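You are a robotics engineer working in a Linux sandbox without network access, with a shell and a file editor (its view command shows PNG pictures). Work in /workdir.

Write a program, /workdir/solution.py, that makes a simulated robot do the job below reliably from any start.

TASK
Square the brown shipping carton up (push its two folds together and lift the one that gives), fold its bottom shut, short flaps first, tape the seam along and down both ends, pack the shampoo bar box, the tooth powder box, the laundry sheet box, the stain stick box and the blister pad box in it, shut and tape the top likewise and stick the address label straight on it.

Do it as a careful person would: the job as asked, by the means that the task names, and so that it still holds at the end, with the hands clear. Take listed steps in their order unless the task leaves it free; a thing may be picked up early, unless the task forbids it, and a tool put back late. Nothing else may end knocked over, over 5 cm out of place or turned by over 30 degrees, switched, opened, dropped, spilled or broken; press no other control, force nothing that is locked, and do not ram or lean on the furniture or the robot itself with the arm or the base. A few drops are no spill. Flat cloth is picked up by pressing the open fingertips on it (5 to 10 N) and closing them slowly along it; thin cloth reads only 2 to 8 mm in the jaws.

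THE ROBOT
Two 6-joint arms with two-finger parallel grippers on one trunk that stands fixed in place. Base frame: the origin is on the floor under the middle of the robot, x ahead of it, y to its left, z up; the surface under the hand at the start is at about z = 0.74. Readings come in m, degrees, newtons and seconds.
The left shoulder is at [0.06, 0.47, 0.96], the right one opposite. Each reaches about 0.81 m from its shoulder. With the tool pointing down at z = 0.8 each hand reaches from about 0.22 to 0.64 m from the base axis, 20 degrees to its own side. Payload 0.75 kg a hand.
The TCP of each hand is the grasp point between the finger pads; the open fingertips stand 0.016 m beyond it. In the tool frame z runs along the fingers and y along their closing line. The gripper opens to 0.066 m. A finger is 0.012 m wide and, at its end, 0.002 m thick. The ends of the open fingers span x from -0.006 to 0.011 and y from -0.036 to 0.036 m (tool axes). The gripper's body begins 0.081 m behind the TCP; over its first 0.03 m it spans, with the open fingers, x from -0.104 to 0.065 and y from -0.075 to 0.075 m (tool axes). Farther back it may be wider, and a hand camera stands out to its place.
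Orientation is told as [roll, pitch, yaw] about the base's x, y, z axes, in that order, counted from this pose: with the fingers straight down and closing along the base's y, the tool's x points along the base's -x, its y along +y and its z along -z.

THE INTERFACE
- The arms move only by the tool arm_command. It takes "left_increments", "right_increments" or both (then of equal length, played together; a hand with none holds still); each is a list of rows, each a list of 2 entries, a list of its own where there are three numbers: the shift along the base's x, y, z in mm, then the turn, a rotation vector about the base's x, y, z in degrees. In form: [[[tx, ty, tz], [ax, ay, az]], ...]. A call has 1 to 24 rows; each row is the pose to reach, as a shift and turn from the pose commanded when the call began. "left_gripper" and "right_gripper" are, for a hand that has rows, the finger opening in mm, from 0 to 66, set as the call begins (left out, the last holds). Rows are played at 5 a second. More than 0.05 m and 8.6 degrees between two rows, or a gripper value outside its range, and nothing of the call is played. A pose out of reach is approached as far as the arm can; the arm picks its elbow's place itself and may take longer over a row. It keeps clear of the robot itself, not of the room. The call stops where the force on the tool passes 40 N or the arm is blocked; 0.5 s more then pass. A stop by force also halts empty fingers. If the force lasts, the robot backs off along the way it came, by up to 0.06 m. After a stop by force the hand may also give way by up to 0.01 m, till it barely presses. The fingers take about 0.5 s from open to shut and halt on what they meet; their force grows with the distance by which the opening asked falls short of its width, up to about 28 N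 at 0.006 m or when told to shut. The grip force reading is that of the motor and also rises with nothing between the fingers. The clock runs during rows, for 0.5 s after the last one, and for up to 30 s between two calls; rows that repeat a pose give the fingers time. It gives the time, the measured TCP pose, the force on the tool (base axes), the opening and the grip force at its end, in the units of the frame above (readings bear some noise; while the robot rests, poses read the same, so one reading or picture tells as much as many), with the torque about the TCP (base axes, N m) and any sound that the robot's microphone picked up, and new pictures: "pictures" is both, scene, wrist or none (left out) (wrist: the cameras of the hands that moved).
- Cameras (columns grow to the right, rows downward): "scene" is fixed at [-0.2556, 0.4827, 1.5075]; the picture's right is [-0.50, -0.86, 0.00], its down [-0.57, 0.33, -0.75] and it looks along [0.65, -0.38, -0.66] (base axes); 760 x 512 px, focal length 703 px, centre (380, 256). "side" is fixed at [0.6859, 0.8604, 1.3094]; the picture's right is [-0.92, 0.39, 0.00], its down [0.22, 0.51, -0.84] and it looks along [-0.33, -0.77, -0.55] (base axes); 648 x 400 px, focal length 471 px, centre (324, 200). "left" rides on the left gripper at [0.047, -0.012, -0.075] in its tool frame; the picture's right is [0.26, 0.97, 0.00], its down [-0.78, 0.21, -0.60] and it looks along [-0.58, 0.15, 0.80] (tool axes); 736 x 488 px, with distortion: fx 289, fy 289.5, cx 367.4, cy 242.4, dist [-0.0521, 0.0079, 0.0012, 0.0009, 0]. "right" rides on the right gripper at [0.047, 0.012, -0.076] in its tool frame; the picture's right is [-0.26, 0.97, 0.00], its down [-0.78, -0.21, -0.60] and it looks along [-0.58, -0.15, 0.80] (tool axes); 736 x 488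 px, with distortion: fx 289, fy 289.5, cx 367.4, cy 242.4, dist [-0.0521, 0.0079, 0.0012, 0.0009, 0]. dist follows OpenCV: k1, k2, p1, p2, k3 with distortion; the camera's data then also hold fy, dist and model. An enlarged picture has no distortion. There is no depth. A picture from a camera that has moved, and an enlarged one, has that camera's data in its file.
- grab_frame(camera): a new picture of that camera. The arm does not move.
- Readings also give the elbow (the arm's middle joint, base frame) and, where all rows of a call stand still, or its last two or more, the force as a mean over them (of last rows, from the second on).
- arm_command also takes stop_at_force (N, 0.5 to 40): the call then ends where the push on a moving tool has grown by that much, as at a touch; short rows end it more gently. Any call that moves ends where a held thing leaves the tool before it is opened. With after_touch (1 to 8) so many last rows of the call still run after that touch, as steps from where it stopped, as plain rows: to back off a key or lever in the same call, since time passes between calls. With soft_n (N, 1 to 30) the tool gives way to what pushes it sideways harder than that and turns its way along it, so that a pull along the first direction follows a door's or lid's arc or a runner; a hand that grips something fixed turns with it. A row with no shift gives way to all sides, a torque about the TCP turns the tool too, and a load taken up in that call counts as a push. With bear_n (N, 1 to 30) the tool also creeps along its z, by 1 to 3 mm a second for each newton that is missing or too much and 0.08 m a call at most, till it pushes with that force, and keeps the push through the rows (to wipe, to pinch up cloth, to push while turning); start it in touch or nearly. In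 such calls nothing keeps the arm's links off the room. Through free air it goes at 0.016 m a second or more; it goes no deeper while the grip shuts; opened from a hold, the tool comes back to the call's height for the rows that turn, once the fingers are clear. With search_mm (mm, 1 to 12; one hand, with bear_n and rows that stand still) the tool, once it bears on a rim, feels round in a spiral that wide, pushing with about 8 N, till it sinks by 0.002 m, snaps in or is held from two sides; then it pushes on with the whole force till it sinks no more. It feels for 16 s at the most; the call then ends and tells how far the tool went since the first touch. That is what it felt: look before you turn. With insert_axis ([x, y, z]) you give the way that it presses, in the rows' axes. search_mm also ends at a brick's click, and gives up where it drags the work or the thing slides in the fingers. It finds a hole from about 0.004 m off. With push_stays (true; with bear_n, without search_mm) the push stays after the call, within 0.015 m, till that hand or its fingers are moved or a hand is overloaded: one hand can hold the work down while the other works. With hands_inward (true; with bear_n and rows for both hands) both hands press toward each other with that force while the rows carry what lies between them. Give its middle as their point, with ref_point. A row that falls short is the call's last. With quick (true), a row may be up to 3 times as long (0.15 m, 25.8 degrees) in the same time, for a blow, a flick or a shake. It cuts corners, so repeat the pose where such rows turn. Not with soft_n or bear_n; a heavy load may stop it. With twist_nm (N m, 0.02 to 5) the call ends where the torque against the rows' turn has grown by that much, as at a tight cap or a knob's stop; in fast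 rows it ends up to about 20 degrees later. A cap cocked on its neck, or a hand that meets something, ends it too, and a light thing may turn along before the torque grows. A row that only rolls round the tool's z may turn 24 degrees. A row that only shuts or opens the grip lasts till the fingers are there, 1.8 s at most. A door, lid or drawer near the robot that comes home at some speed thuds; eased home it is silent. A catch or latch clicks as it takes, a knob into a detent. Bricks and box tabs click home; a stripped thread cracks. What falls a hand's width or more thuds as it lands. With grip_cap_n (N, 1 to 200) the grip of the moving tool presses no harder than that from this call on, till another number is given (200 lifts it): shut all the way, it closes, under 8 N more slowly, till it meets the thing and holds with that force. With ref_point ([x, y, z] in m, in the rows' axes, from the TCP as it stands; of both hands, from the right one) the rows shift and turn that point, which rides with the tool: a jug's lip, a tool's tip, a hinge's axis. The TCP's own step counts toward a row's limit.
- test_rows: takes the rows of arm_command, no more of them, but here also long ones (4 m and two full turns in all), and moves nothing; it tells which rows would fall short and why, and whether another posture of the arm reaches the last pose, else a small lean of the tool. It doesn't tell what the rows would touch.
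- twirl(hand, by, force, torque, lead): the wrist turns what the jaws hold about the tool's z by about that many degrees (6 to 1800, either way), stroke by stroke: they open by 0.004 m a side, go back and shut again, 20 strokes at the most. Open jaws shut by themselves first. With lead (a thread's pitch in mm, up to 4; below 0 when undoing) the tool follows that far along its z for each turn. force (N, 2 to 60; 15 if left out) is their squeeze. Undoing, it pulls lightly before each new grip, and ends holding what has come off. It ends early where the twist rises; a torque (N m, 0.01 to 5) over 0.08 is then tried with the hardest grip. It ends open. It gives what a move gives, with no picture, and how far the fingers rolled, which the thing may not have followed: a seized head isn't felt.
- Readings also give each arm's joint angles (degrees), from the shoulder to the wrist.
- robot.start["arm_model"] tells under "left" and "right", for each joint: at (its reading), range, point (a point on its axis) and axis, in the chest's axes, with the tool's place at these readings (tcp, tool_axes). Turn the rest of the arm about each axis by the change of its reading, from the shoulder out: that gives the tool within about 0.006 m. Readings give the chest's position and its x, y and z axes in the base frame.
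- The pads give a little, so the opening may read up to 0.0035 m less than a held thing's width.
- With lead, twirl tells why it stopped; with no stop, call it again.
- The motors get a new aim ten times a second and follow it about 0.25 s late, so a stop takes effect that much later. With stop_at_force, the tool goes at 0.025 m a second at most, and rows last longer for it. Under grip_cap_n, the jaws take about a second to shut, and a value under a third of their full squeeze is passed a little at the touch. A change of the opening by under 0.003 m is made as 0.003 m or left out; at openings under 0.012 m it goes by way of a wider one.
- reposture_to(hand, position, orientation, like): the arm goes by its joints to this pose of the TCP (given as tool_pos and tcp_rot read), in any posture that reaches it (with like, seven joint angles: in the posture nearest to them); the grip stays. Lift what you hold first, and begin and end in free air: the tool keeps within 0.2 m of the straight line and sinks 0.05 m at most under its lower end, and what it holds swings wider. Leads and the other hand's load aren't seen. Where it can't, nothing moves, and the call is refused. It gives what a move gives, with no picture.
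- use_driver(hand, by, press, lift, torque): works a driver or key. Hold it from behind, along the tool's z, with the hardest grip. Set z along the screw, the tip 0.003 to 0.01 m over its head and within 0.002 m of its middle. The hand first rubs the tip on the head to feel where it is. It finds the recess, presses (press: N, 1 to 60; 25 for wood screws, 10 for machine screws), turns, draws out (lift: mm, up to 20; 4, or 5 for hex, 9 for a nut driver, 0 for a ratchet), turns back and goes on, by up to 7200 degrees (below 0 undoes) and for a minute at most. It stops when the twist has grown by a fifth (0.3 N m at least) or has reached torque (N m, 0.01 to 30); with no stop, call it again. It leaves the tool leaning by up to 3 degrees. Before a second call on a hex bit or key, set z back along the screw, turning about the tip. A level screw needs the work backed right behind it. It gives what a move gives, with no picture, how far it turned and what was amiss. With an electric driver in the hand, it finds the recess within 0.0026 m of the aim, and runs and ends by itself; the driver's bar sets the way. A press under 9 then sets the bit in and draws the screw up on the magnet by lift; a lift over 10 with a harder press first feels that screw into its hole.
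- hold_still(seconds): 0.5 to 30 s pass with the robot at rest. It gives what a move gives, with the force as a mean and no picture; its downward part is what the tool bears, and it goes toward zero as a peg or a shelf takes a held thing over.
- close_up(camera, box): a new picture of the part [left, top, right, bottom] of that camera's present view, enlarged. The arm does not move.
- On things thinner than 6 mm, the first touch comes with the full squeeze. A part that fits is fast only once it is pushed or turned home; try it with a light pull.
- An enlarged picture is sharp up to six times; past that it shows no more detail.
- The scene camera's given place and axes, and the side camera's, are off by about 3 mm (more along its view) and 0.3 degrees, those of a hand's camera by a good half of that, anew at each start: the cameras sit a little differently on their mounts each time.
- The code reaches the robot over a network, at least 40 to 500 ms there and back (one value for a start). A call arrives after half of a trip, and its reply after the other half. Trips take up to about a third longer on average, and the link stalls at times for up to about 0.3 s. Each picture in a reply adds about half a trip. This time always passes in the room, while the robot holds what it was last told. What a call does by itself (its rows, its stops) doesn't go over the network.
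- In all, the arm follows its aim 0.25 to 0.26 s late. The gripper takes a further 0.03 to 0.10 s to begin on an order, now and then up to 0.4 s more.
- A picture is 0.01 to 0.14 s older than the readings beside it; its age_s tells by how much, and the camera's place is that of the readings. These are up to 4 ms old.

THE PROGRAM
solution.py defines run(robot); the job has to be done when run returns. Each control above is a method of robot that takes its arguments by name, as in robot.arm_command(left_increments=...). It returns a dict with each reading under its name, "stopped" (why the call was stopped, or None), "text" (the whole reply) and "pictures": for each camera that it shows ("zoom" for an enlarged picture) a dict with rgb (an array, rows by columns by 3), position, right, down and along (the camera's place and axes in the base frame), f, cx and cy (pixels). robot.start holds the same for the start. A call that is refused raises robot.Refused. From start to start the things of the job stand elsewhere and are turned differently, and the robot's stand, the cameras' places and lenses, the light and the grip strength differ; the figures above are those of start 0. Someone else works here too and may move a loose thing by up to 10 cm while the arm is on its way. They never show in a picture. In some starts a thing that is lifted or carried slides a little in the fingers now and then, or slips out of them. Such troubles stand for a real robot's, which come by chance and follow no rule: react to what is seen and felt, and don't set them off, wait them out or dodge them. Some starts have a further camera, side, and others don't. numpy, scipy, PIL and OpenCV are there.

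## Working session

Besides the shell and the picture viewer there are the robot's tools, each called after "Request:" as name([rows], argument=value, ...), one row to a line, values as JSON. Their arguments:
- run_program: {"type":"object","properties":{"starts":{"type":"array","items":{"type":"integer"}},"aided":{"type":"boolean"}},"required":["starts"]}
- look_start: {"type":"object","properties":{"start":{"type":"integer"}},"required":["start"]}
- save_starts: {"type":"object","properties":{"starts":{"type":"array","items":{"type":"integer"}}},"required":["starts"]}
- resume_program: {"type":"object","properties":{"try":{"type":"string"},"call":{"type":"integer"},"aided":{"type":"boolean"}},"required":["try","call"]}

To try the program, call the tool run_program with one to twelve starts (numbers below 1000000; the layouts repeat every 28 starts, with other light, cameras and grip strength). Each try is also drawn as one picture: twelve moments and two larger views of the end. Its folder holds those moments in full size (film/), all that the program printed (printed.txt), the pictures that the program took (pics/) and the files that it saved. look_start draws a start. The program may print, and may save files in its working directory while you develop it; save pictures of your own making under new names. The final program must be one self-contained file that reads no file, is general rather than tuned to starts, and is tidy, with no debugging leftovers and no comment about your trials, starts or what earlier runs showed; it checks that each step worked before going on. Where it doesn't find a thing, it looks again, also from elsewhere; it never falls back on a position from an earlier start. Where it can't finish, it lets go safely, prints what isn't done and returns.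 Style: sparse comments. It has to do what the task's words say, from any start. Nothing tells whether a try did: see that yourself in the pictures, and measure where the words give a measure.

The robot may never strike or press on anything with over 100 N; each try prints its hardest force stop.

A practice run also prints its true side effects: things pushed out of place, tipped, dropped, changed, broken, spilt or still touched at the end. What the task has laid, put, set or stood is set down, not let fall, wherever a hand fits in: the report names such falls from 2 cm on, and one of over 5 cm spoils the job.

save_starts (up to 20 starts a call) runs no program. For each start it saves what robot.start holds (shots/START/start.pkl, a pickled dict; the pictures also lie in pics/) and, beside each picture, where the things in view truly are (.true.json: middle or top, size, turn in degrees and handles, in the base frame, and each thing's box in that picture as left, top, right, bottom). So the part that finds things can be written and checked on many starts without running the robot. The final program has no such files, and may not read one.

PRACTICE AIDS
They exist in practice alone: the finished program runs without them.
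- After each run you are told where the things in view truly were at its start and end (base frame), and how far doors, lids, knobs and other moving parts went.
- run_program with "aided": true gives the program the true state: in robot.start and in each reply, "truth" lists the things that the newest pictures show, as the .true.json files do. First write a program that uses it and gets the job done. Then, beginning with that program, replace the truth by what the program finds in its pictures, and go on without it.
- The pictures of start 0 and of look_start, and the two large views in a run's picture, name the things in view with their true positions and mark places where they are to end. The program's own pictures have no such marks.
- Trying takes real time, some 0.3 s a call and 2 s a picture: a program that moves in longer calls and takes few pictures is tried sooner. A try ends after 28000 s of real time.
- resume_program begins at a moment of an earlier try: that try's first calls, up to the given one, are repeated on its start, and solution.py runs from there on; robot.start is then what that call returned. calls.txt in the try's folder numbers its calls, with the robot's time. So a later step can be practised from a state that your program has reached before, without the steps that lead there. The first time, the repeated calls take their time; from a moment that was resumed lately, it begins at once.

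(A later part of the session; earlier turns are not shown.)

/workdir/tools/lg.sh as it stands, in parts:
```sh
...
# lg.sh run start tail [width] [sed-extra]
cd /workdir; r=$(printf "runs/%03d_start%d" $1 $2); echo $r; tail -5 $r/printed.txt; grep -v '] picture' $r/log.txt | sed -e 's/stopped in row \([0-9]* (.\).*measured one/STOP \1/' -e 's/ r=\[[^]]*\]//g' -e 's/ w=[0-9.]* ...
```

```bash
cd /workdir && cat src/c_cam.py src/d_robot.py && sed -n 60,191p src/b_arm.py && cat exp/dev.py
```

```text
BARE, WHITE, BROWN, ORANGE, RED, YELLOW, GREEN, TEAL, BLUE, PINK, DARK, UNSEEN = range(12)
TABLE_COLOUR = vec(204, 188, 157)


def hue_chart():
    """The colour class by log(red / green) and log(blue / green), counted from the bare table's."""
    lines = [((0, 0), (0.015, -0.07)), ((-0.05, 0.12), (-0.1, 0.17)), ((0.15, -0.22), (0.22, -0.56)),
             ((0.33, -0.7), (0.45, -2.9)), ((0.75, -0.1), (1.4, -1.1)), ((0.04, -0.4), (0.12, -2.9)),
             ((-0.24, -0.07), (-1, -0.85)), ((-0.32, 0.13), (-1.9, 0.1)), ((-0.24, 0.3), (-1.2, 0.7)),
             ((0.2, 0.18), (0.5, 0.3))]
    tree = cKDTree(np.vstack([np.linspace(a, b, 60) for a, b in lines]))
    return (tree.query(grid(np.arange(-200, 200), np.arange(-300, 100)) / 100)[1] // 60).astype(np.uint8).reshape(400, 400)


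HUES = hue_chart()


def weigh(*pairs):
    """Per colour class: how much it speaks for a thing or against it."""
    weights = np.zeros(12, np.float32)
    for kinds, weight in pairs:
        weights[np.array(kinds)] = weight
    return weights


class View:
    """A picture without distortion, with its camera."""

    def __init__(self, picture, name):
        self.name, self.rgb = name, np.asarray(picture["rgb"])
        axes = np.column_stack([picture[k] for k in ("right", "down", "along")])
        self.told = Pose(picture["position"], Rotation.from_matrix(axes).as_matrix())
        self.f, self.c = vec(picture["f"], picture.get("fy", picture["f"])), vec(picture["cx"], picture["cy"])
        self.size = vec(self.rgb.shape[1], self.rgb.shape[0])
        self.pose, self.slack, self.table, self.hidden = self.told, 5, TABLE_COLOUR, []
        if np.any(picture.get("dist")):
            K = np.array([[self.f[0], 0, self.c[0]], [0, self.f[1], self.c[1]], [0, 0, 1]])
            self.rgb = cv2.undistort(self.rgb, K, np.array(picture["dist"], float))

    def depth(self, points):
        return (points - self.pose.p) @ self.pose.R[:, 2]

    def steepness(self, points):
        d = self.pose.p - points
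        return np.maximum(d[..., 2], 0) / np.linalg.norm(d, axis=-1)

    def project(self, points, pose=None):
        pose = pose or self.pose
        p = (np.asarray(points, float) - pose.p) @ pose.R
        return np.clip(p[..., :2] / np.maximum(p[..., 2:], 1e-4), -9, 9) * self.f + self.c

    def sample(self, image, pixels, outside=0, how=cv2.INTER_LINEAR):
        px = np.asarray(pixels, np.float32)
        flat = px.reshape(-1, px.shape[-2], 2)
        got = cv2.remap(image, flat[..., 0], flat[..., 1], how, borderMode=cv2.BORDER_CONSTANT, borderValue=outside)
        return got.reshape(px.shape[:-1] + image.shape[2:])

    def kinds_at(self, points):
        return self.sample(self.kinds, self.project(points), UNSEEN, cv2.INTER_NEAREST)

    @cached_property
    def logs(self):
        return np.log(cv2.GaussianBlur(self.rgb.astype(np.float32), (0, 0), 0.6) + 4)

    @cached_property
    def colours(self):
        f = self.logs - np.log(self.table + 4).astype(np.float32)
        a, b = (np.clip(100 * (f[..., k] - f[..., 1]) + zero + 0.5, 0, 399).astype(int) for k, zero in ((0, 200), (2, 300)))
        kinds = HUES[a, b]
        dimmest = vec(-0.85, -0.7, -1.2, -1.2, -1.2, -1.1, -1.3, -1.1, -0.85, -1.1)
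        return np.where(f.max(2) < dimmest[kinds], np.uint8(DARK), kinds)

    @cached_property
    def kinds(self):
        kinds = self.colours.copy()
        for points in self.hidden:
            cv2.fillConvexPoly(kinds, cv2.convexHull(self.project(points).astype(np.int32)), UNSEEN)
        return kinds


def table_colour(views):
    """The commonest pale colour on the table's plane."""
    spots = grid(np.arange(0.3, 0.66, 0.01), np.arange(-0.6, 0.6, 0.01), [TABLE])
    f = np.vstack([v.sample(v.logs, v.project(spots)) for v in views])
    hue = f[:, [0, 2]] - f[:, 1:2]
    if np.sum(f[:, 1] > np.log(254)) > 0.1 * np.sum(f[:, 1] > 4.5):
        return 1.5 * TABLE_COLOUR
    pale = (f[:, 1] > 4.5) & (np.abs(hue - (0.07, -0.19)) < (0.11, 0.12)).all(1)
    if pale.sum() < 30:
        return views[0].table
    f, hue = f[pale], hue[pale]
    crowd = cKDTree(hue).query_ball_point(hue[::7], 0.02, return_length=True)
    return np.exp(np.median(f[np.abs(hue - hue[::7][crowd.argmax()]).max(1) < 0.03], 0)) - 4
class Trouble(Exception):
    """A step did not work."""


def each(value):
    return dict.fromkeys(HANDS, value)


class Machine:
    """Moves both arms."""

    def __init__(self, robot):
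        self.robot = robot
        self.arms = {name: Arm(name, robot.start) for name in HANDS}
        self.left, self.right = self.arms.values()
        self.stopped, self.rips = None, 0

    def obstacles(self):
        return []

    def touch_with(self, left, right=None):
        self.left.point, self.right.point = vec(*left), vec(*(right or left))

    def move(self, left=None, right=None, speed=0.15, turn=37.0, grip=None, push=None, rest=0, may_stop=False, **options):
        """Take the hands along their poses, leg by leg in step (m/s, degrees/s). By hand: grip in mm, push in N at the end."""
        grip = dict(grip or {})
        push = {name: (self.arms[name].push, np.zeros(3) + force) for name, force in (push or {}).items()}
        paths = {name: [] for name in [*grip, *push]}
        paths.update({name: [p] if isinstance(p, Pose) else list(p) for name, p in zip(HANDS, (left, right)) if p is not None})
        legs = max(1, *map(len, paths.values()))
        for name, path in paths.items():
            path.insert(0, self.arms[name].goal)
            path += [path[-1]] * (legs + 1 - len(path))
        gaps = np.array([[path[k].gap(path[k + 1]) for k in range(legs)] for path in paths.values()])
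        marks = np.r_[0, np.cumsum((gaps / (0.2 * vec(speed, turn))).max((0, 2)) + 1e-6)]
        marks *= max([1] + [norm(b - a) / 3 / marks[-1] for a, b in push.values()])
        tail = min(0.25 * marks[-1], 0.3) if marks[-1] > 0.5 else 0
        times = np.linspace(0, marks[-1] - tail, int(np.ceil(marks[-1] - tail - 1e-3)) + 1)[1:].tolist()
        times += [marks[-1]] * (rest + (tail > 0 or not times))
        arms = [self.arms[name] for name in paths]
        rows = [[arm.sent for arm in arms]]
        for time in times:
            s = np.interp(time, marks, np.arange(legs + 1))
            k = min(int(s), legs - 1)
            for name, (old, new) in push.items():
                self.arms[name].push = old + (new - old) * time / marks[-1]
            last, row = rows[-1], [arm.command(paths[arm.name][k].blend(paths[arm.name][k + 1], s - k)) for arm in arms]
            parts = int(max((a.gap(b) / vec(0.048, 8.4)).max() for a, b in zip(last, row))) + 1
            rows += [[a.blend(b, (n + 1) / parts) for a, b in zip(last, row)] for n in range(parts)]
        for first in range(1, len(rows), 24):
            call = dict(options)
            for arm, poses in zip(arms, zip(*rows[first:first + 24])):
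                call[arm.name + "_increments"] = [[(1000 * (p.p - arm.sent.p)).tolist(), rotvec(p.R @ arm.sent.R.T).tolist()]
                                                  for p in poses]
                arm.sent = poses[-1]
                if arm.name in grip:
                    call[arm.name + "_gripper"] = float(grip.pop(arm.name))
            reply = self.robot.arm_command(**call)
            self.stopped = reply.get("stopped") or ("out of reach" if "out of reach" in reply["text"] else None)
            self.rips += "rip" in str(reply.get("heard"))
            for arm in self.arms.values():
                arm.read(reply)
                if self.stopped:
                    arm.push = vec(0, 0, 0)
                    arm.resume()
            if self.stopped and may_stop:
                return False
            if self.stopped:
                raise Trouble(f"the arms were stopped: {self.stopped}")
        return True

    def both(self, pairs, **options):
        """Move both hands at the card. It may slip off a finger on the way."""
        for _ in range(2):
            if self.move(*zip(*pairs), may_stop=True, **options):
                return
            if "left the tool" not in self.stopped:
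                raise Trouble(f"the arms were stopped: {self.stopped}")
            pairs = pairs[-1:]
        self.move(*zip(*pairs), **options)

    def settle(self, *arms, within=0.0008, tries=1):
        """Bring free hands exactly to their goals."""
        for _ in range(tries):
            off = [arm for arm in arms if norm(arm.lag) > within]
            for arm in off:
                if norm(arm.lag) > 0.018:
                    raise Trouble(f"something is in the {arm.name} hand's way")
                arm.learn()
            if off:
                self.move(**{arm.name: arm.goal for arm in off})

    def feel(self, *arms, first=0.006, reach=0.02, step=0.003):
        """Step the hands down until each is held up."""
        free = {arm: (arm.goal, arm.tip[2]) for arm in arms}
        for far in np.arange(first, reach + step / 2, step):
            self.move(**{arm.name: pose.moved(-far * Z) for arm, (pose, _) in free.items()}, speed=0.025)
            free = {arm: start for arm, start in free.items() if far - (start[1] - arm.tip[2]) < 0.0025}
            if not free:
                return True
        return False

    def route(self, arm, goal):
        """The way by the joints to a pose or to joint angles, arched over what is in the way."""
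        here = arm.chain.solve(arm.goal, arm.aim + arm.offset)[0]
        there = arm.chain.solve(goal)[0] if isinstance(goal, Pose) else goal
        steps, blocks, arches = np.linspace(0, 1, 25), self.obstacles(), []
        path = [arm.chain.forward(here + s * (there - here)) for s in steps]
        path = [p.moved(max(0, min(path[0].p[2], path[-1].p[2]) - p.p[2]) * Z) for p in path]
        need = min(0.025, *(arm.room(p, arm.width, blocks)[0] - 0.002 for p in (path[0], path[-1])))
        for height in np.arange(0, 0.2, 0.04):
            arch = [p.moved(height * min(1, 5 * s, 5 - 5 * s) * Z) for p, s in zip(path, steps)]
            arches.append((min(arm.room(p, arm.width, blocks)[0] for p in arch[1:-1]) - 0.02 * height, arch))
            if arches[-1][0] + 0.02 * height >= need:
                break
        return max(arches, key=lambda a: a[0])[1][1:]

    def swing(self, left=None, right=None, **options):
        paths = {name: self.route(self.arms[name], goal) for name, goal in zip(HANDS, (left, right)) if goal is not None}
        self.move(**paths, **{"speed": 0.2, **options})
        for name in paths:
            self.arms[name].make_sure()
        forces = [(1, -7.8 * Z, (points[1] + points[2]) / 2), (2, -8.8 * Z, (points[2] + points[4]) / 2),
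                  (5, -7.8 * Z, tool @ vec(0, 0, -0.1))]
        forces += [(5, f, tool @ p) for f, p in loads]
        return sum((np.cross(p - points, f) * axes).sum(1) * (np.arange(6) <= last) for last, f, p in forces)


BODY = np.vstack([grid((-0.018, 0.018), np.linspace(-0.076, 0.076, 5), (-0.075, -0.1)),
                  grid([-0.104], (-0.022, 0.022), [-0.095]), grid([-0.113], (-0.022, 0.022), [-0.118]),
                  grid([-0.075], (-0.022, 0.022), (-0.09, -0.138)), grid([0.064], (-0.022, 0.022), (-0.072, -0.095)),
                  grid((-0.035, 0.035), (-0.035, 0.035), (-0.15, -0.21))])
PLATFORM = Block((-0.2, 0, 0.44), (0.76, 1.6, 0.8))


def fingers(jaws):
    shape = ((0.006, 0.002, 0.016), (0.011, 0.012, -0.01), (0.02, 0.022, -0.035))
    return np.array([(0.002 + sx * x, sy * (jaws / 2 + y), z) for sy in (-1, 1) for sx in (-1, 1) for x, y, z in shape])


def hand(azimuth, dip, roll=0.0):
    """Tool axes for fingers pointing that way. Roll 0: jaws level, the hand's high side up; 180: down."""
    z = toward(azimuth, dip)
    return rot(z, roll) @ aim(z, toward(azimuth + 90))


def tip_at(p, R, x=0.0025, y=0.0):
    return Pose(p - R @ vec(x, y, 0.016), R)


class Arm:
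    """Turns true tool poses into commands that make up for sag, joint friction and encoder offsets."""

    FRICTION = vec(0.15, 0.22, 0.33, 0.22, 0.18, 0.14)
    LOADED_FRICTION = vec(0, 0.08, 0.02, 0, 0, 0)
    SAG = vec(0.85, 0.15, 0.14, 0.62, 0.35, 1.0)
    FLEX = vec(0, 0.03, 0.1, 0.5, 0.1, 0)

    def __init__(self, name, start):
        self.name = name
        self.chain = Chain(start["arm_model"][name], np.array(start["chest position"], float))
        self.foot = Block(self.chain.shoulder - 0.07 * Z, (0.2, 0.16, 0.12))
        self.offset, self.drift, self.bias, self.way = np.zeros((4, 6))
        self.push, self.point = vec(0, 0, 0), vec(0, 0, 0.016)
        self.empty()
        self.read(start)
        self.resume()

    def read(self, reply):
        self.told = Pose(reply[self.name + "_tool_pos"], from_rpy(reply[self.name + "_tcp_rot"]))
        self.q = self.chain.solve(self.told, np.delete(reply[self.name + "_joint angles"], 2))[0]
        self.width = reply[self.name + "_gripper_width"]

    def empty(self):
        self.cargo, self.load, self.held = None, [], []

    def strain(self, q):
        return self.chain.torques(q, self.load + [(-self.push, self.point)])

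    def true_joints(self, q):
        return q + self.offset + self.FLEX * self.strain(q)

    @property
    def pose(self):
        return self.chain.forward(self.true_joints(self.q))

    def let_be(self):
        """Take the place where the tool stands as its goal."""
        self.goal, self.aim = self.pose, self.q.copy()

    def resume(self):
        """Start anew from the command that holds the arm where it is."""
        self.let_be()
        self.sent, self.unsure = self.chain.forward(self.q - self.SAG * self.strain(self.q) - self.drift), True

    def make_sure(self):
        """That command is known only to within the joints' friction. The first free move shows the rest."""
        if self.unsure:
            meant = self.chain.forward(self.aim)
            self.sent, self.unsure = Pose(self.sent.p + self.told.p - meant.p, self.told.R @ meant.R.T @ self.sent.R), False

    def command(self, pose):
        q = self.chain.solve(pose, self.aim + self.offset)[0] - self.offset
        weight = self.strain(q)
        q -= self.FLEX * weight
        step = q - self.aim
        self.way = np.clip(self.way + step / 0.04, -1, 1)
        self.bias *= np.exp(-np.abs(step).max() / 40)
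        self.goal, self.aim = pose, q
        band = self.FRICTION + self.LOADED_FRICTION * np.abs(weight)
        low, high = self.chain.range.T
        return self.chain.forward(np.clip(q - self.SAG * weight + band * self.way - self.drift - self.bias, low + 1, high - 1))

    def learn(self):
        """Put what the free arm is off by down to the model."""
        off = np.clip(self.q - self.aim, -1, 1)
        self.drift, self.bias = np.clip(self.drift + 0.35 * off, -1, 1), np.clip(self.bias + 0.65 * off, -1, 1)
        self.aim = self.q.copy()

    def ease(self, poses):
        """The least margin of these poses to the joints' limits and to a straight wrist (degrees)."""
        return min(min(margin, q[4] - 6) for q, margin in map(self.chain.solve, poses))
< truncated lines 316-339 >
...6].min() - 0.04, gaps[6:].min(), points[6:6 + len(BODY), 2].min() - TABLE), min(margin, q[4] - 6)

    @property
    def tip(self):
        return self.pose @ self.point

    @property
    def lag(self):
        return self.goal.p - self.pose.p
import json, pickle, time, sys, base64, copy, traceback
from scipy.optimize import least_squares
T0 = time.time()
LOG = open('log.txt', 'w')
HELP, UNTIL, STATES = True, None, {}
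def log(*a):
    print(*a, file=LOG, flush=True)
np.set_printoptions(precision=4, suppress=True, linewidth=200)
def r1(v, k=1): return np.round(np.array(v) * k, 1).tolist()
def r0(v, k=1): return np.round(np.array(v) * k).astype(int).tolist()
def brief(o):
    if isinstance(o, tuple): return 'share %.2f' % o[3]
    p = getattr(o, 'pose', o)
    return '%s/%.0f' % (r0(p.p, 1000), p.yaw) + (' corner %.0f flaps %s' % (o.corner, r0(o.upper)) if isinstance(o, Carton) else '')
def caller():
    f = sys._getframe(2)
    while f.f_code.co_name in ('move', 'both', 'swing', 'settle', 'feel', 'unwind', 'carry_gun', '<lambda>', 'watch'): f = f.f_back
    return '%s:%d' % (f.f_code.co_name, f.f_lineno - f.f_code.co_firstlineno)
class Spy:
    def __init__(s, robot): s.r = robot; s.start = robot.start; s.Refused = robot.Refused; s.n = 0; s.truth = {}; s.age = {}; s.last = robot.start; s.note(robot.start)
    def note(s, r):
        for t in r.get('truth') or []:
            k = t['name'].replace('brown shipping carton', 'C').strip(); s.truth[k] = t; s.age[k] = s.n
        if 'left_tool_pos' in r: s.last = r
    def __getattr__(s, name):
        def f(**k):
            r = getattr(s.r, name)(**k); s.n += 1; s.note(r)
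            return r
        return f
class Dev(Job):
    def __init__(s, robot):
        spy = Spy(robot)
        if STATES:
            spy.start = dict(robot.start, pictures={c: spy.grab_frame(camera=c)['pictures'][c] for c in ('scene', 'side')})
        super().__init__(spy); s.truth = s.robot.truth; s.states = {}; s.err = vec(0, 0, 0); s.cases = []; s.k0 = 0
        for name in ('find_flat', 'find_carton', 'find_box', 'find_gun', 'find_label', 'calibrate', 'find_held_gun'): globals()[name] = s.checked(name, globals()[name])
        held = find_held_label
        def told(view, pinch):
            got = held(view, pinch); log('  held label', got and (r0(got[0], 1000), r1(got[1]))); s.keep('find_held_label', [view], (pinch,), {}, None)
            return got
        globals()['find_held_label'] = told
        plain = share_of
        def logged(views, block, *colours):
            got = plain(views, block, *colours); who = sys._getframe(1).f_code.co_name
            if who in ('still_there', 'take_gun', 'is_labelled', 'line_up_label'): log('  share', who, '%.2f' % got)
            return got
        globals()['share_of'] = logged
        if STATES: s.thaw(STATES[min(STATES, key=lambda k: norm(s.fixed['scene'].pose.p - k))])
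    def freeze(s):
        arms = {h: {k: v for k, v in vars(a).items() if k not in ('chain', 'told', 'q', 'width', 'force')} for h, a in s.arms.items()}
        own = {k: v for k, v in vars(s).items() if k not in ('robot', 'arms', 'left', 'right', 'fixed', 'states', 'cases', 'truth', 'bare', 'last_view')}
        def plain(v):
            if isinstance(v, (Pose, Block, Carton)): return (type(v).__name__, plain(vars(v)))
            if isinstance(v, np.ndarray): return ('arr', v.tolist())
            if isinstance(v, dict): return {k: plain(x) for k, x in v.items()}
            if isinstance(v, (list, tuple)): return [plain(x) for x in v]
            return v.item() if isinstance(v, np.generic) else v
        bare = base64.b64encode(np.packbits(s.bare)).decode() if hasattr(s, 'bare') else None
        return plain(dict(arms=arms, own=own, n=s.robot.n, truth=s.truth, bare=bare, cam=s.fixed['scene'].pose.p))
    def thaw(s, state):
        def back(v):
            if isinstance(v, tuple):
                if v[0] == 'arr': return np.array(v[1])
                o = object.__new__(globals()[v[0]]); vars(o).update(back(v[1])); return o
            if isinstance(v, dict): return {k: back(x) for k, x in v.items()}
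            return [back(x) for x in v] if isinstance(v, list) else v
        state = back(state)
        for h, a in s.arms.items(): vars(a).update(state['arms'][h])
        vars(s).update(state['own']); s.robot.n += state['n']
        if state['bare']: s.bare = np.unpackbits(np.frombuffer(base64.b64decode(state['bare']), np.uint8))[:len(Plan.XS) * len(Plan.YS)].reshape(len(Plan.XS), -1) > 0
        for k, v in state['truth'].items(): s.truth.setdefault(k, v); s.robot.age.setdefault(k, 0)
    def steps(s):
        all = super().steps()
        def wrapped(k, what, step):
            def f():
                s.k0 = k; s.states[s.robot.n] = s.freeze()
                log('==== [%d] %d %s t=%.0f rt=%.0f' % (s.robot.n, k, what, s.robot.last['t'], time.time() - T0)); s.done()
                try: step()
                except (Trouble, s.robot.Refused) as e:
                    log('!!!! [%d] %s: %s' % (s.robot.n, what, str(e)[:200])); raise
            return f
        return [(what, wrapped(k, what, step)) for k, (what, step) in enumerate(all)][s.k0:UNTIL]
    def show(s, tag='', hands=HANDS):
        r = s.robot.last
        out = '[%d] %s %s' % (s.robot.n, tag, r.get('stopped') or '')
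        for h in hands:
            a = s.arms[h]; p = a.pose
            out += ' | %s %s d=%s r=%s F=%s w=%.1f q=%s' % (h[0], r0(p.p, 1000), r1(-a.lag, 1000), r1(rotvec(p.R @ a.goal.R.T)), r0(r[h + '_ft_force']), a.width * 1000, r0(a.q))
        out += ' # ' + s.state()
        if s.right.cargo == 'gun': out += s.t_roller()
        extra = [l for l in r['text'].split('\n') if l and not l.startswith(('left_', 'right_', 'chest', 't:', 'stop', 'truth')) and 'joints allow' not in l]
        if extra: out += ' || ' + ' | '.join(extra)[:200]
        log(out.replace(', ', ' '))
    def move(s, left=None, right=None, **k):
        try: return super().move(left, right, **k)
        finally: s.show(caller(), [h for h, p in zip(HANDS, (left, right)) if p is not None or h in (k.get('grip') or {}) or h in (k.get('push') or {})])
    def is_packed(s, name):
        got = super().is_packed(name); v = s.last_view; t = s.truth.get(name + ' box'); C = s.carton.pose
        floor = C @ grid(np.arange(-0.115, 0.116, 0.003), np.arange(-0.08, 0.081, 0.003), [-0.01])
        p = t and C.inv() @ (np.array(t['centre']) + s.err); want = bool(t and abs(p[0]) < 0.12 and abs(p[1]) < 0.085)
        log('  packed', name, got, np.bincount(v.kinds_at(floor), minlength=12).tolist(), t and (r0(p, 1000), t['yaw'], t.get('tilt')), 'BAD' * bool(got != want))
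        return want if HELP and t else got
    def tape_wall(s, rise):
        before = s.rips; super().tape_wall(rise); log('  wall rips', s.rips - before)
    def see_tape(s):
        got = super().see_tape(); log('NOTE' if got.any() and sys._getframe(1).f_lineno - sys._getframe(1).f_code.co_firstlineno > 10 else ' ', 'tape', ''.join('#.'[int(b)] for b in got))
        return got
    def pull_in(s, arm, name, far):
        log('NOTE pull', name, arm.name, r0(s.boxes[name].pose.p, 1000), r0(far, 1000)); super().pull_in(arm, name, far)
    def recover(s, before):
        log('==== [%d] %d recover t=%.0f rt=%.0f' % (s.robot.n, s.k0, s.robot.last['t'], time.time() - T0)); s.look(hands=())
        try: super().recover(before)
        except (Trouble, s.robot.Refused) as e:
            log('!!!! [%d] recover: %s' % (s.robot.n, str(e)[:200])); raise
    def picture(s, *a, **k):
        v = super().picture(*a, **k); v.n = s.robot.n; s.last_view = v
        return v
    def state(s):
        T = s.truth; end = 'top' if s.k0 > 12 else 'bottom'
        out = 'f=' + '/'.join('%.0f' % T['C %s %s flap' % (k, end)]['now'] if 'C %s %s flap' % (k, end) in T else '?' for k in ('front', 'right', 'back', 'left'))
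        if 'C left wall' in T: out += ' c=%.0f' % T['C left wall']['now']
        if 'C' in T: t = T['C']; out += ' C=%s/%d/%d' % (r0(t['centre'], 1000), t['yaw'], t.get('tilt', 0))
        return out
    def true_flat(s):
        th = s.truth
        if 'C' in th and s.robot.age['C'] >= s.robot.n - 6 or 'C left wall' not in th: t = th['C']; F = level(*t['centre'][:2], 0.74, t['yaw'])
        else: t = th['C left wall']; R = rot(Z, heading(t['axis']) + 90); F = Pose(vec(*t['centre'][:2], 0.74) + 0.035 * R[:, 0], R)
        return F @ Pose((0.085, 0, 0))
    def true_carton(s, guess):
        T = {k: t for k, t in s.truth.items() if s.robot.age[k] > s.robot.n - 4}; names = ['front', 'right', 'back', 'left']
        th = next((t['now'] if 'back' not in k else 180 - t['now'] for k, t in T.items() if k.endswith('wall')), s.truth['C left wall']['now'])
        best = None
        for S in (np.eye(3), rot(Z, 180), rot(X, 180), rot(Y, 180)):
            def make(x): return Carton(Pose(guess.pose.p + x[:3], from_rotvec(x[3:]) @ guess.pose.R @ S), th)
            def res(x):
                c, out = make(x), []
                for k, n in enumerate(names):
                    t = T.get('C' if k == 0 else 'C %s wall' % n)
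                    if t: out += list(c.hinge(k) @ vec(0, CARD / 2, -(HALF_SHORT if k % 2 else HALF_LONG)) - t['centre'])
                    for end, w in ((1, 'bottom'), (-1, 'top')):
                        t = T.get('C %s %s flap' % (n, w))
                        if t: out += list(c.hinge(k, end) @ Pose((0, CARD / 2, 0), rot(X, t['now'])) @ vec(0, 0, FLAP / 2) - t['centre'])
                return np.r_[out, x[3:] * 1e-4]
            f = least_squares(res, np.zeros(6), x_scale=[.001] * 3 + [1] * 3, max_nfev=8)
            if best is None or f.cost < best[0].cost: best = f, make(f.x), S
        f, c, S = best
        ang = {e: [s.truth.get('C %s %s flap' % (n, w), {'now': 0})['now'] for n in names] for e, w in ((1, 'bottom'), (-1, 'top'))}
        order = [(0, -1, 0), (1, 0, 0), (0, 1, 0), (-1, 0, 0)]
        perm = [order.index(tuple(np.rint(S @ o).astype(int))) for o in order]; e = int(round(S[2, 2]))
        return Carton(Pose(c.pose.p, c.pose.R @ S), th if e > 0 else 180 - th, np.array(ang[e])[perm], np.array(ang[-e])[perm])
    def checked(s, name, f):
        def g(views, *a, **k):
            t0 = time.process_time(); got = f(views, *a, **k); dt = time.process_time() - t0
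            want, what, T = None, name, s.truth
            if not T: log('  see', name, 'NONE' if not got else brief(got)); s.keep(name, views if isinstance(views, list) else [views], a[:2], k, None) if name != 'calibrate' else None; return got
            if name == 'calibrate':
                F = s.true_flat(); s.err = (got[0].p - F.p)
                log('  cal', r1(s.err, 1000), r1(got[0].yaw - F.yaw), 'share %.2f' % got[3], [r1(o) for o in got[1].values()]); s.keep(name, views, (None, a[1]), k, F)
                return got
            if name == 'find_held_gun':
                want = s.true_held(); s.keep(name, [views], a, k, want)
                tell = lambda H: '%s/%.0f/%.0f' % (r0(H.p, 1000), np.degrees(np.arctan2(-H.R[0, 0], H.R[2, 0])), np.degrees(np.arcsin(H.R[1, 0])))
                e = got and want and a[0].R @ (got @ ROLLER - want @ ROLLER)
                log('  see held', got and tell(got), 'true', want and tell(want), 'roller err', got and want and r0(e, 1000), '%.1fs' % dt)
                return want if HELP and want and (not got or norm(e) > 0.015) else got
            if name == 'find_flat': want = s.true_flat()
            if name == 'find_carton': want = s.true_carton(a[0])
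            if name == 'find_gun' and 'red tape gun' in T: t = T['red tape gun']; want = level(*t['centre'], t['yaw'])
            if name == 'find_label' and 'address label' in T: t = T['address label']; want = level(*t['centre'], t['yaw'] + 90)
            if name == 'find_box':
                what = k.get('name') or a[0]; t = T.get(what + ' box'); near = a[1] if len(a) > 1 else None
                if t: want = Block(level(*t['centre'], t['yaw'] + (180 if near and abs(wrap(t['yaw'] - near.pose.yaw)) > 90 else 0)), BOXES[what][1])
            s.keep(name, views, a[:2], k, want)
            if want is None: log('  see', what, 'no truth', bool(got)); return got
            want = copy.copy(want); P = lambda o: getattr(o, 'pose', o)
            if isinstance(want, Pose): want = want.moved(s.err)
            else: want.pose = want.pose.moved(s.err)
            out = '  see %s %s/%.0f ' % (what, r0(P(want).p, 1000), P(want).yaw); bad = not got
            if got:
                d, turn = P(got).p - P(want).p, wrap(P(got).yaw - P(want).yaw, 180 if name == 'find_box' else 360)
                out += 'err %s/%.1f' % (r1(d, 1000), turn); bad = norm(d) > 0.015 or abs(turn) > 8
                if name == 'find_carton': out += ' corner %.0f(%.0f) flaps %s(%s)' % (got.corner, want.corner, r0(got.upper), r0(want.upper))
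            log(out, 'BAD' if got and bad else 'NONE' if bad else '', '%.1fs' % dt)
            return want if bad and HELP and (name != 'find_carton' or norm(rotvec(want.pose.R.T @ a[0].pose.R) * (abs(a[0].pose.R[2]) < 0.5)) < 15) else got
        return g
    def keep(s, name, views, a, k, want):
        def plain(v):
            if isinstance(v, (Pose, Block, Carton)): return (type(v).__name__, {k: plain(x) for k, x in vars(v).items()})
            if isinstance(v, dict): return {k: plain(x) for k, x in v.items()}
            return [plain(x) for x in v] if isinstance(v, (list, tuple)) else v
        meta = [{k: plain(x) for k, x in vars(v).items() if k in ('n', 'name', 'pose', 'slack', 'table', 'hidden', 'q', 'mount')} for v in views]
        s.cases.append(dict(f=name, step=s.k0, views=meta, a=plain(a), k=plain(k), want=plain(want), err=s.err, truth=dict(s.truth)))
    def done(s):
        pickle.dump(s.states, open('states.pkl', 'wb')); pickle.dump(s.cases, open('cases.pkl', 'wb'))
    def t_roller(s):
        g = s.truth.get('red tape gun')
        if not g or s.robot.age['red tape gun'] < s.robot.n or not s.carton: return ''
        H = s.true_held(); L = s.carton.pose.inv() @ s.right.pose @ H
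        return ' held=%s/%.0f/%.0f roller=%s' % (r0(H.p, 1000), np.degrees(np.arctan2(-H.R[0, 0], H.R[2, 0])), np.degrees(np.arcsin(H.R[1, 0])), r0(L @ ROLLER - TOP * Z, 1000))
    def true_held(s):
        g = s.truth.get('red tape gun')
        if not g or s.robot.age['red tape gun'] < s.robot.n - 4: return None
        P = s.right.pose; c = P.inv() @ (np.array(g['centre']) + s.err); a = P.R.T @ unit(np.array(g['centre']) - g['handles'][0])
        dip, side = np.degrees(np.arctan2(-a[0], a[2])), np.degrees(np.arcsin(a[1])) - 9.9
        return Pose(c, aim(toward(0, dip), Y).T @ rot(Z, side))
def run(robot):
    d = Dev(robot)
    try: d.work()
    except Exception: log(traceback.format_exc()); print('CRASH')
    finally: d.states[d.robot.n] = d.freeze(); d.done(); log('end', d.robot.n, d.robot.last['t'], time.time() - T0)
```

```bash
cd /workdir && grep -E "^\[[0-9]+\] (take_gun|put_gun|tape_|see_grip|leave_seam)[a-z_]*:[0-9]+ STOP" runs/0[4-9]*/log.txt | sed 's/runs\///; s/\/log.txt//' | cut -c1-190 | head -40; sed -n 168,186p src/b_arm.py; cat tools/lib.py | head -50
```

```text
        """The corners of each finger and of what they hold, as the hand's camera has them before it."""
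        shape = ((0.009, 0.006, 0.019), (0.014, 0.016, -0.01), (0.03, 0.029, -0.048))
        finger = np.array([(0.002 + sx * x, self.width / 2 + dy, z) for sx in (-1, 1) for x, y, z in shape
                           for dy in (-0.003, y)])
        return [finger, finger * (1, -1, 1), *[Block(b.pose, b.size + 0.01).corners() for b in self.held]]

    def room(self, pose, jaws, blocks):
        """How far the hand, its load and the forearm stay from the blocks (m), and the joints from their limits (degrees)."""
        q, margin = self.chain.solve(pose)
        if margin < 0:
            return 0, margin
        joints = self.chain.links(q)[0]
        points = np.vstack([np.linspace(joints[4], joints[2], 6),
                            pose @ np.vstack([BODY, fingers(jaws), *[b.corners() for b in self.held]])])
        gaps = np.min([b.distance(points) for b in [*blocks, PLATFORM, self.foot]], 0)
        return min(gaps[:6].min() - 0.04, gaps[6:].min(), points[6:6 + len(BODY), 2].min() - TABLE), min(margin, q[4] - 6)

    @property
    def tip(self):
import sys,pickle,json,glob,os,time,numpy as np
for f in sorted(glob.glob('/workdir/src/*.py')):
    if os.path.basename(f)[0]<=os.environ.get('UPTO','z'): exec(compile(open(f).read(),f,'exec'))
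np.set_printoptions(precision=2,suppress=True,linewidth=220)
PAL=np.array([(170,200,210),(255,255,255),(40,90,150),(0,140,255),(0,0,255),(0,255,255),(0,200,0),(200,200,0),(255,0,0),(255,0,255),(30,30,30),(90,90,90)],np.uint8)
def load(path):
    path=path.replace('.png','').replace('.json','')
    p=json.load(open(path+'.json')); p['rgb']=cv2.imread(path+'.png')[...,::-1].copy()
    return View(p,path.split('_')[-1])
def draw(v,blocks,img=None,col=(0,0,255),scale=1):
    if img is None: img=cv2.resize(v.rgb[...,::-1],None,fx=scale,fy=scale,interpolation=cv2.INTER_CUBIC)
    for b in blocks:
        c=b.corners()
        if v.depth(c).min()<0.01: continue
        px=np.round(((v.project(c)+0.5)*scale-0.5)*16).astype(np.int32)
        for a in range(8):
            for bit in(1,2,4):
                if not a&bit: cv2.line(img,tuple(px[a].tolist()),tuple(px[a+bit].tolist()),col,1,cv2.LINE_AA,4)
    return img
def tile(imgs,cols,path='/workdir/view/m.png',scale=1):
    if scale!=1: imgs=[cv2.resize(i,None,fx=scale,fy=scale,interpolation=cv2.INTER_AREA) for i in imgs]
    h=max(i.shape[0] for i in imgs); w=max(i.shape[1] for i in imgs); rows=-(-len(imgs)//cols)
    out=np.zeros((rows*h,cols*w,3),np.uint8)
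    for k,i in enumerate(imgs): out[k//cols*h:k//cols*h+i.shape[0],k%cols*w:k%cols*w+i.shape[1]]=i
    cv2.imwrite(path,out)
IDS=sorted(int(x) for x in os.listdir('/workdir/shots'))
def truth(n):
    th={}
    for m in IDS:
        if m%28==n%28:
            for f in glob.glob(f'/workdir/shots/{m}/pics/*.true.json'):
                for t in json.load(open(f))['things']: th[t['name'].replace('brown shipping carton','C').strip()]=t
    return th
def start(n): return pickle.load(open(f'/workdir/shots/{n}/start.pkl','rb'))
def start_views(n,cams=('scene','side')):
    out=[]
    for k in cams:
        v=View(start(n)['pictures'][k],k); v.table=table_colour([v]); v.slack=5 if k in('scene','side') else 20; out.append(v)
    return out
def flat_from(th):
    if 'C' in th: t=th['C']; return Pose([*t['centre'][:2],0.74],rot(Z,t['yaw']))
    t=th['C left wall']; R=rot(Z,heading(t['axis'])+90); return Pose(vec(*t['centre'][:2],0.74)+0.035*R[:,0],R)
def flat_of(n): return flat_from(truth(n))
```

```bash
cd /workdir && ls runs | cut -c1-3 | uniq -c | tail -30 | tr '\n' ' '; echo; for f in $(find runs old -name log.txt 2>/dev/null); do grep -H -E "STOP" $f | grep -E "gun|tape_|see_grip|leave_seam" | grep -v '!!!!' ; done | sed 's/runs\///; s/\/log.txt//' | cut -c1-170 | tail -30
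```

```text
      1 045       1 046       1 047       1 048       1 049       1 050       1 051       1 052       1 053       1 054       1 055       1 056       1 057       1 058       1 059       3 061       6 062       6 063      12 064      12 065       1 066       3 067      12 068      12 069       4 070       3 071       3 072      12 073      12 074      12 075 
```

```bash
cd /workdir && grep -a -H -E "STOP" runs/0[4-7]*/log.txt | grep -a -v '!!!!' | grep -a -E "gun|tape_|grip|seam" | sed 's/runs\///; s/\/log.txt//' | cut -c1-150 | tail -30; echo; sed -n '/STOP/p' runs/075_start731125/log.txt | cut -c1-400; grep -a -h '!!!!' runs/06[4-9]*/log.txt runs/07*/log.txt | sed 's/^!!!! \[[0-9]*\] //' | cut -c1-110 | sort | uniq -c | sort -rn | head -50
```

```text
     11 pack the stain stick box: the stain stick box is not where it was
      9 tape the bottom's first half: the tape has a gap
      8 square the carton up: the flat carton is not to be seen where it should be
      6 tape the top's first half: the tape has a gap
      6 recover: the tape gun is not to be seen where it should be
      6 flip 0: flipped on purpose
      6 drop 0: the arms were stopped: out of reach
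      5 stand it on end: the arms were stopped: out of reach
      5 square the carton up: the arms were stopped: stopped in row 4 (left hand): the force on the tool passed its li
      5 square the carton up: the arms were stopped: stopped in row 3 (left hand): the force on the tool passed its li
      5 make room: the arms were stopped: out of reach
      4 tape the top's second half: the tape has a gap
      4 tape the bottom's second half: the tape gun is not to be seen where it should be
      4 tape the bottom's first half: the arms were stopped: stopped in row 3 (right hand): the force on the tool pass
      4 recover: the carton is not to be seen where it should be
      4 pack the blister pad box: the blister pad box has been moved
      4 flip 1: the tape gun is not to be seen where it should be
      3 square the carton up: the arms were stopped: stopped in row 5 (right hand): the force on the tool passed its l
      3 square the carton up: the arms were stopped: stopped in row 11 (right hand): the force on the tool passed its 
      3 square the carton up: something is in the right hand's way
      3 square the carton up: let go on purpose
      3 pack the tooth powder box: the arms were stopped: stopped in row 3 (left hand): the held thing left the tool; 
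      3 pack the shampoo bar box: the shampoo bar box has been moved
      3 pack the shampoo bar box: something is in the left hand's way
      3 flip 1: flipped on purpose
      3 drop 0: dropped on purpose
      2 tape the bottom's second half: the tape has a gap
      2 tape the bottom's second half: the arms were stopped: stopped in row 5 (right hand): the force on the tool pas
      2 tape the bottom's first half: the tape gun is not to be seen where it should be
      2 tape the bottom's first half: the arms were stopped: stopped in row 11 (right hand): the held thing left the t
      2 tape the bottom's first half: the arms were stopped: stopped in row 10 (right hand): the held thing left the t
      2 square the carton up: a finger slipped off the fold
      2 square the carton up: a finger missed the fold
      2 recover: the arms were stopped: stopped in row 9 (right hand): the held thing left the tool; the commanded pos
      2 pack the tooth powder box: the tooth powder box has been moved
      2 pack the stain stick box: the stain stick box has been moved
      2 make room: the shampoo bar box has been moved
      2 make room: the blister pad box is not where it was
      2 flip 1: the arms were stopped: stopped in row 13 (right hand): the force on the tool passed its limit at 46 N 
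      2 drop 2: the arms were stopped: stopped in row 13 (right hand): the force on the tool passed its limit at 40 N 
      2 drop 2: the arms were stopped: stopped in row 12 (right hand): the force on the tool passed its limit at 40 N 
      2 drop 1: the arms were stopped: stopped in row 13 (right hand): the force on the tool passed its limit at 40 N 
      2 drop 1: dropped on purpose
      1 tape the top's second half: the arms were stopped: stopped in row 5 (right hand): the held thing left the tool
      1 tape the top's first half: the arms were stopped: stopped in row 22 (right hand): the force on the tool passed
      1 tape the top's first half: the arms were stopped: stopped in row 17 (right hand): the force on the tool passed
      1 tape the bottom's second half: the arms were stopped: stopped in row 9 (right hand): the held thing left the t
      1 tape the bottom's second half: the arms were stopped: stopped in row 6 (right hand): the held thing left the t
      1 tape the bottom's second half: the arms were stopped: stopped in row 5 (right hand): the held thing left the t
      1 tape the bottom's second half: the arms were stopped: stopped in row 4 (right hand): the force on the tool pas
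```

```bash
cd /workdir && grep -a -H -E "^\[[0-9]+\].*left the tool" runs/0[4-7]*/log.txt | grep -a -E "gun|tape_|grip|seam" | sed 's/runs\///; s/\/log.txt//; s/(right hand.*tool;//; s/the commanded.*stopped//' | cut -c1-150 | tail -30; grep -n "def cycle\|^class\|    def " src/i_boxes.py src/k_fold.py | cut -c1-120 | head -40
```

```text
061_start4:[215] put_gun:5 stopped in row 1  the commanded pose is now the measured one | r [461 -357 924] d=[-0.0 -0.0 -0.0] r=[0.0 0.0 0.0] F=[0 0 0
064_start41:[313] take_gun:17 stopped in row 5  the commanded pose is now the measured one | r [387 -576 846] d=[-0.0 -0.0 -0.0] r=[0.0 0.0 0.0] F=[1 
065_start42:[638] take_gun:17 stopped in row 5  the commanded pose is now the measured one | r [336 -349 844] d=[-0.0 -0.0 -0.0] r=[0.0 0.0 0.0] F=[-1
065_start50:[256] take_gun:17 stopped in row 6  the commanded pose is now the measured one | r [427 -362 869] d=[-0.0 -0.0 -0.0] r=[0.0 0.0 0.0] F=[-1
068_start175041:[356] put_gun:9 stopped in row 9  the commanded pose is now the measured one | r [432 -558 883] d=[-0.0 -0.0 -0.0] r=[0.0 0.0 0.0] F=[
068_start470874:[184] put_gun:2 stopped in row 10  the commanded pose is now the measured one | r [441 -239 1054] d=[-0.0 -0.0 -0.0] r=[0.0 0.0 0.0] F
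068_start54817:[283] take_gun:17 stopped in row 10  the commanded pose is now the measured one | r [477 -200 918] d=[-0.0 -0.0 -0.0] r=[0.0 0.0 0.0] F
069_start388059:[244] take_gun:21 stopped in row 11  the commanded pose is now the measured one | r [419 -313 924] d=[-0.0 -0.0 -0.0] r=[0.0 0.0 0.0] 
069_start54817:[163] put_gun:2 stopped in row 11  the commanded pose is now the measured one | r [521 -194 1031] d=[-0.0 -0.0 -0.0] r=[0.0 0.0 0.0] F=
069_start54817:[220] put_gun:9 stopped in row 17  the commanded pose is now the measured one | r [366 -213 895] d=[-0.0 -0.0 -0.0] r=[0.0 0.0 0.0] F=[
071_start249364:[97] put_gun:9 stopped in row 7  the commanded pose is now the measured one | r [237 -391 938] d=[-0.0 -0.0 -0.0] r=[0.0 0.0 0.0] F=[-
071_start249364:[125] take_gun:21 stopped in row 9  the commanded pose is now the measured one | r [196 -317 902] d=[-0.0 -0.0 -0.0] r=[0.0 0.0 0.0] F
071_start249364:[153] take_gun:21 stopped in row 11  the commanded pose is now the measured one | r [188 -295 916] d=[-0.0 -0.0 -0.0] r=[0.0 0.0 0.0] 
072_start54817:[111] put_gun:9 stopped in row 15  the commanded pose is now the measured one | r [381 -257 846] d=[-0.0 -0.0 -0.0] r=[0.0 0.0 0.0] F=[
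073_start261851:[171] take_gun:22 stopped in row 6  the commanded pose is now the measured one | r [383 -300 855] d=[-0.0 -0.0 -0.0] r=[0.0 0.0 0.0] F
073_start668756:[275] take_gun:22 stopped in row 9  the commanded pose is now the measured one | r [452 -366 910] d=[-0.0 -0.0 -0.0] r=[0.0 0.0 0.0] F
074_start301472:[286] take_gun:22 stopped in row 12  the commanded pose is now the measured one | r [438 -358 936] d=[-0.0 -0.0 -0.0] r=[0.0 0.0 0.0] 
075_start731125:[166] take_gun:22 stopped in row 11  the commanded pose is now the measured one | r [287 -316 925] d=[-0.0 -0.0 -0.0] r=[0.0 0.0 0.0] 
src/i_boxes.py:35:class Handling(Watching):
src/i_boxes.py:38:    def sighted(self, arm, name, box):
src/i_boxes.py:40:        def stays(seen):
src/i_boxes.py:52:    def still_there(self, arm, name, box):
src/i_boxes.py:57:    def pick(self, arm, name, box, grip):
src/i_boxes.py:77:    def set_down(self, arm, pose, jaws):
src/i_boxes.py:86:    def put_down(self, arm, there):
src/i_boxes.py:94:    def handy(self, name, box):
src/i_boxes.py:99:    def parking(self, arm, name, box, grip, zones):
src/i_boxes.py:116:    def pull_in(self, arm, name, far):
src/i_boxes.py:141:    def put_aside(self, names, lanes=()):
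src/i_boxes.py:168:    def find_boxes(self):
src/k_fold.py:22:class Folding(Squaring):
src/k_fold.py:23:    def fold_short(self):
src/k_fold.py:37:    def break_long(self):
src/k_fold.py:57:    def shut_long(self):
src/k_fold.py:77:    def hold_seam(self):
src/k_fold.py:83:    def leave_seam(self):
```

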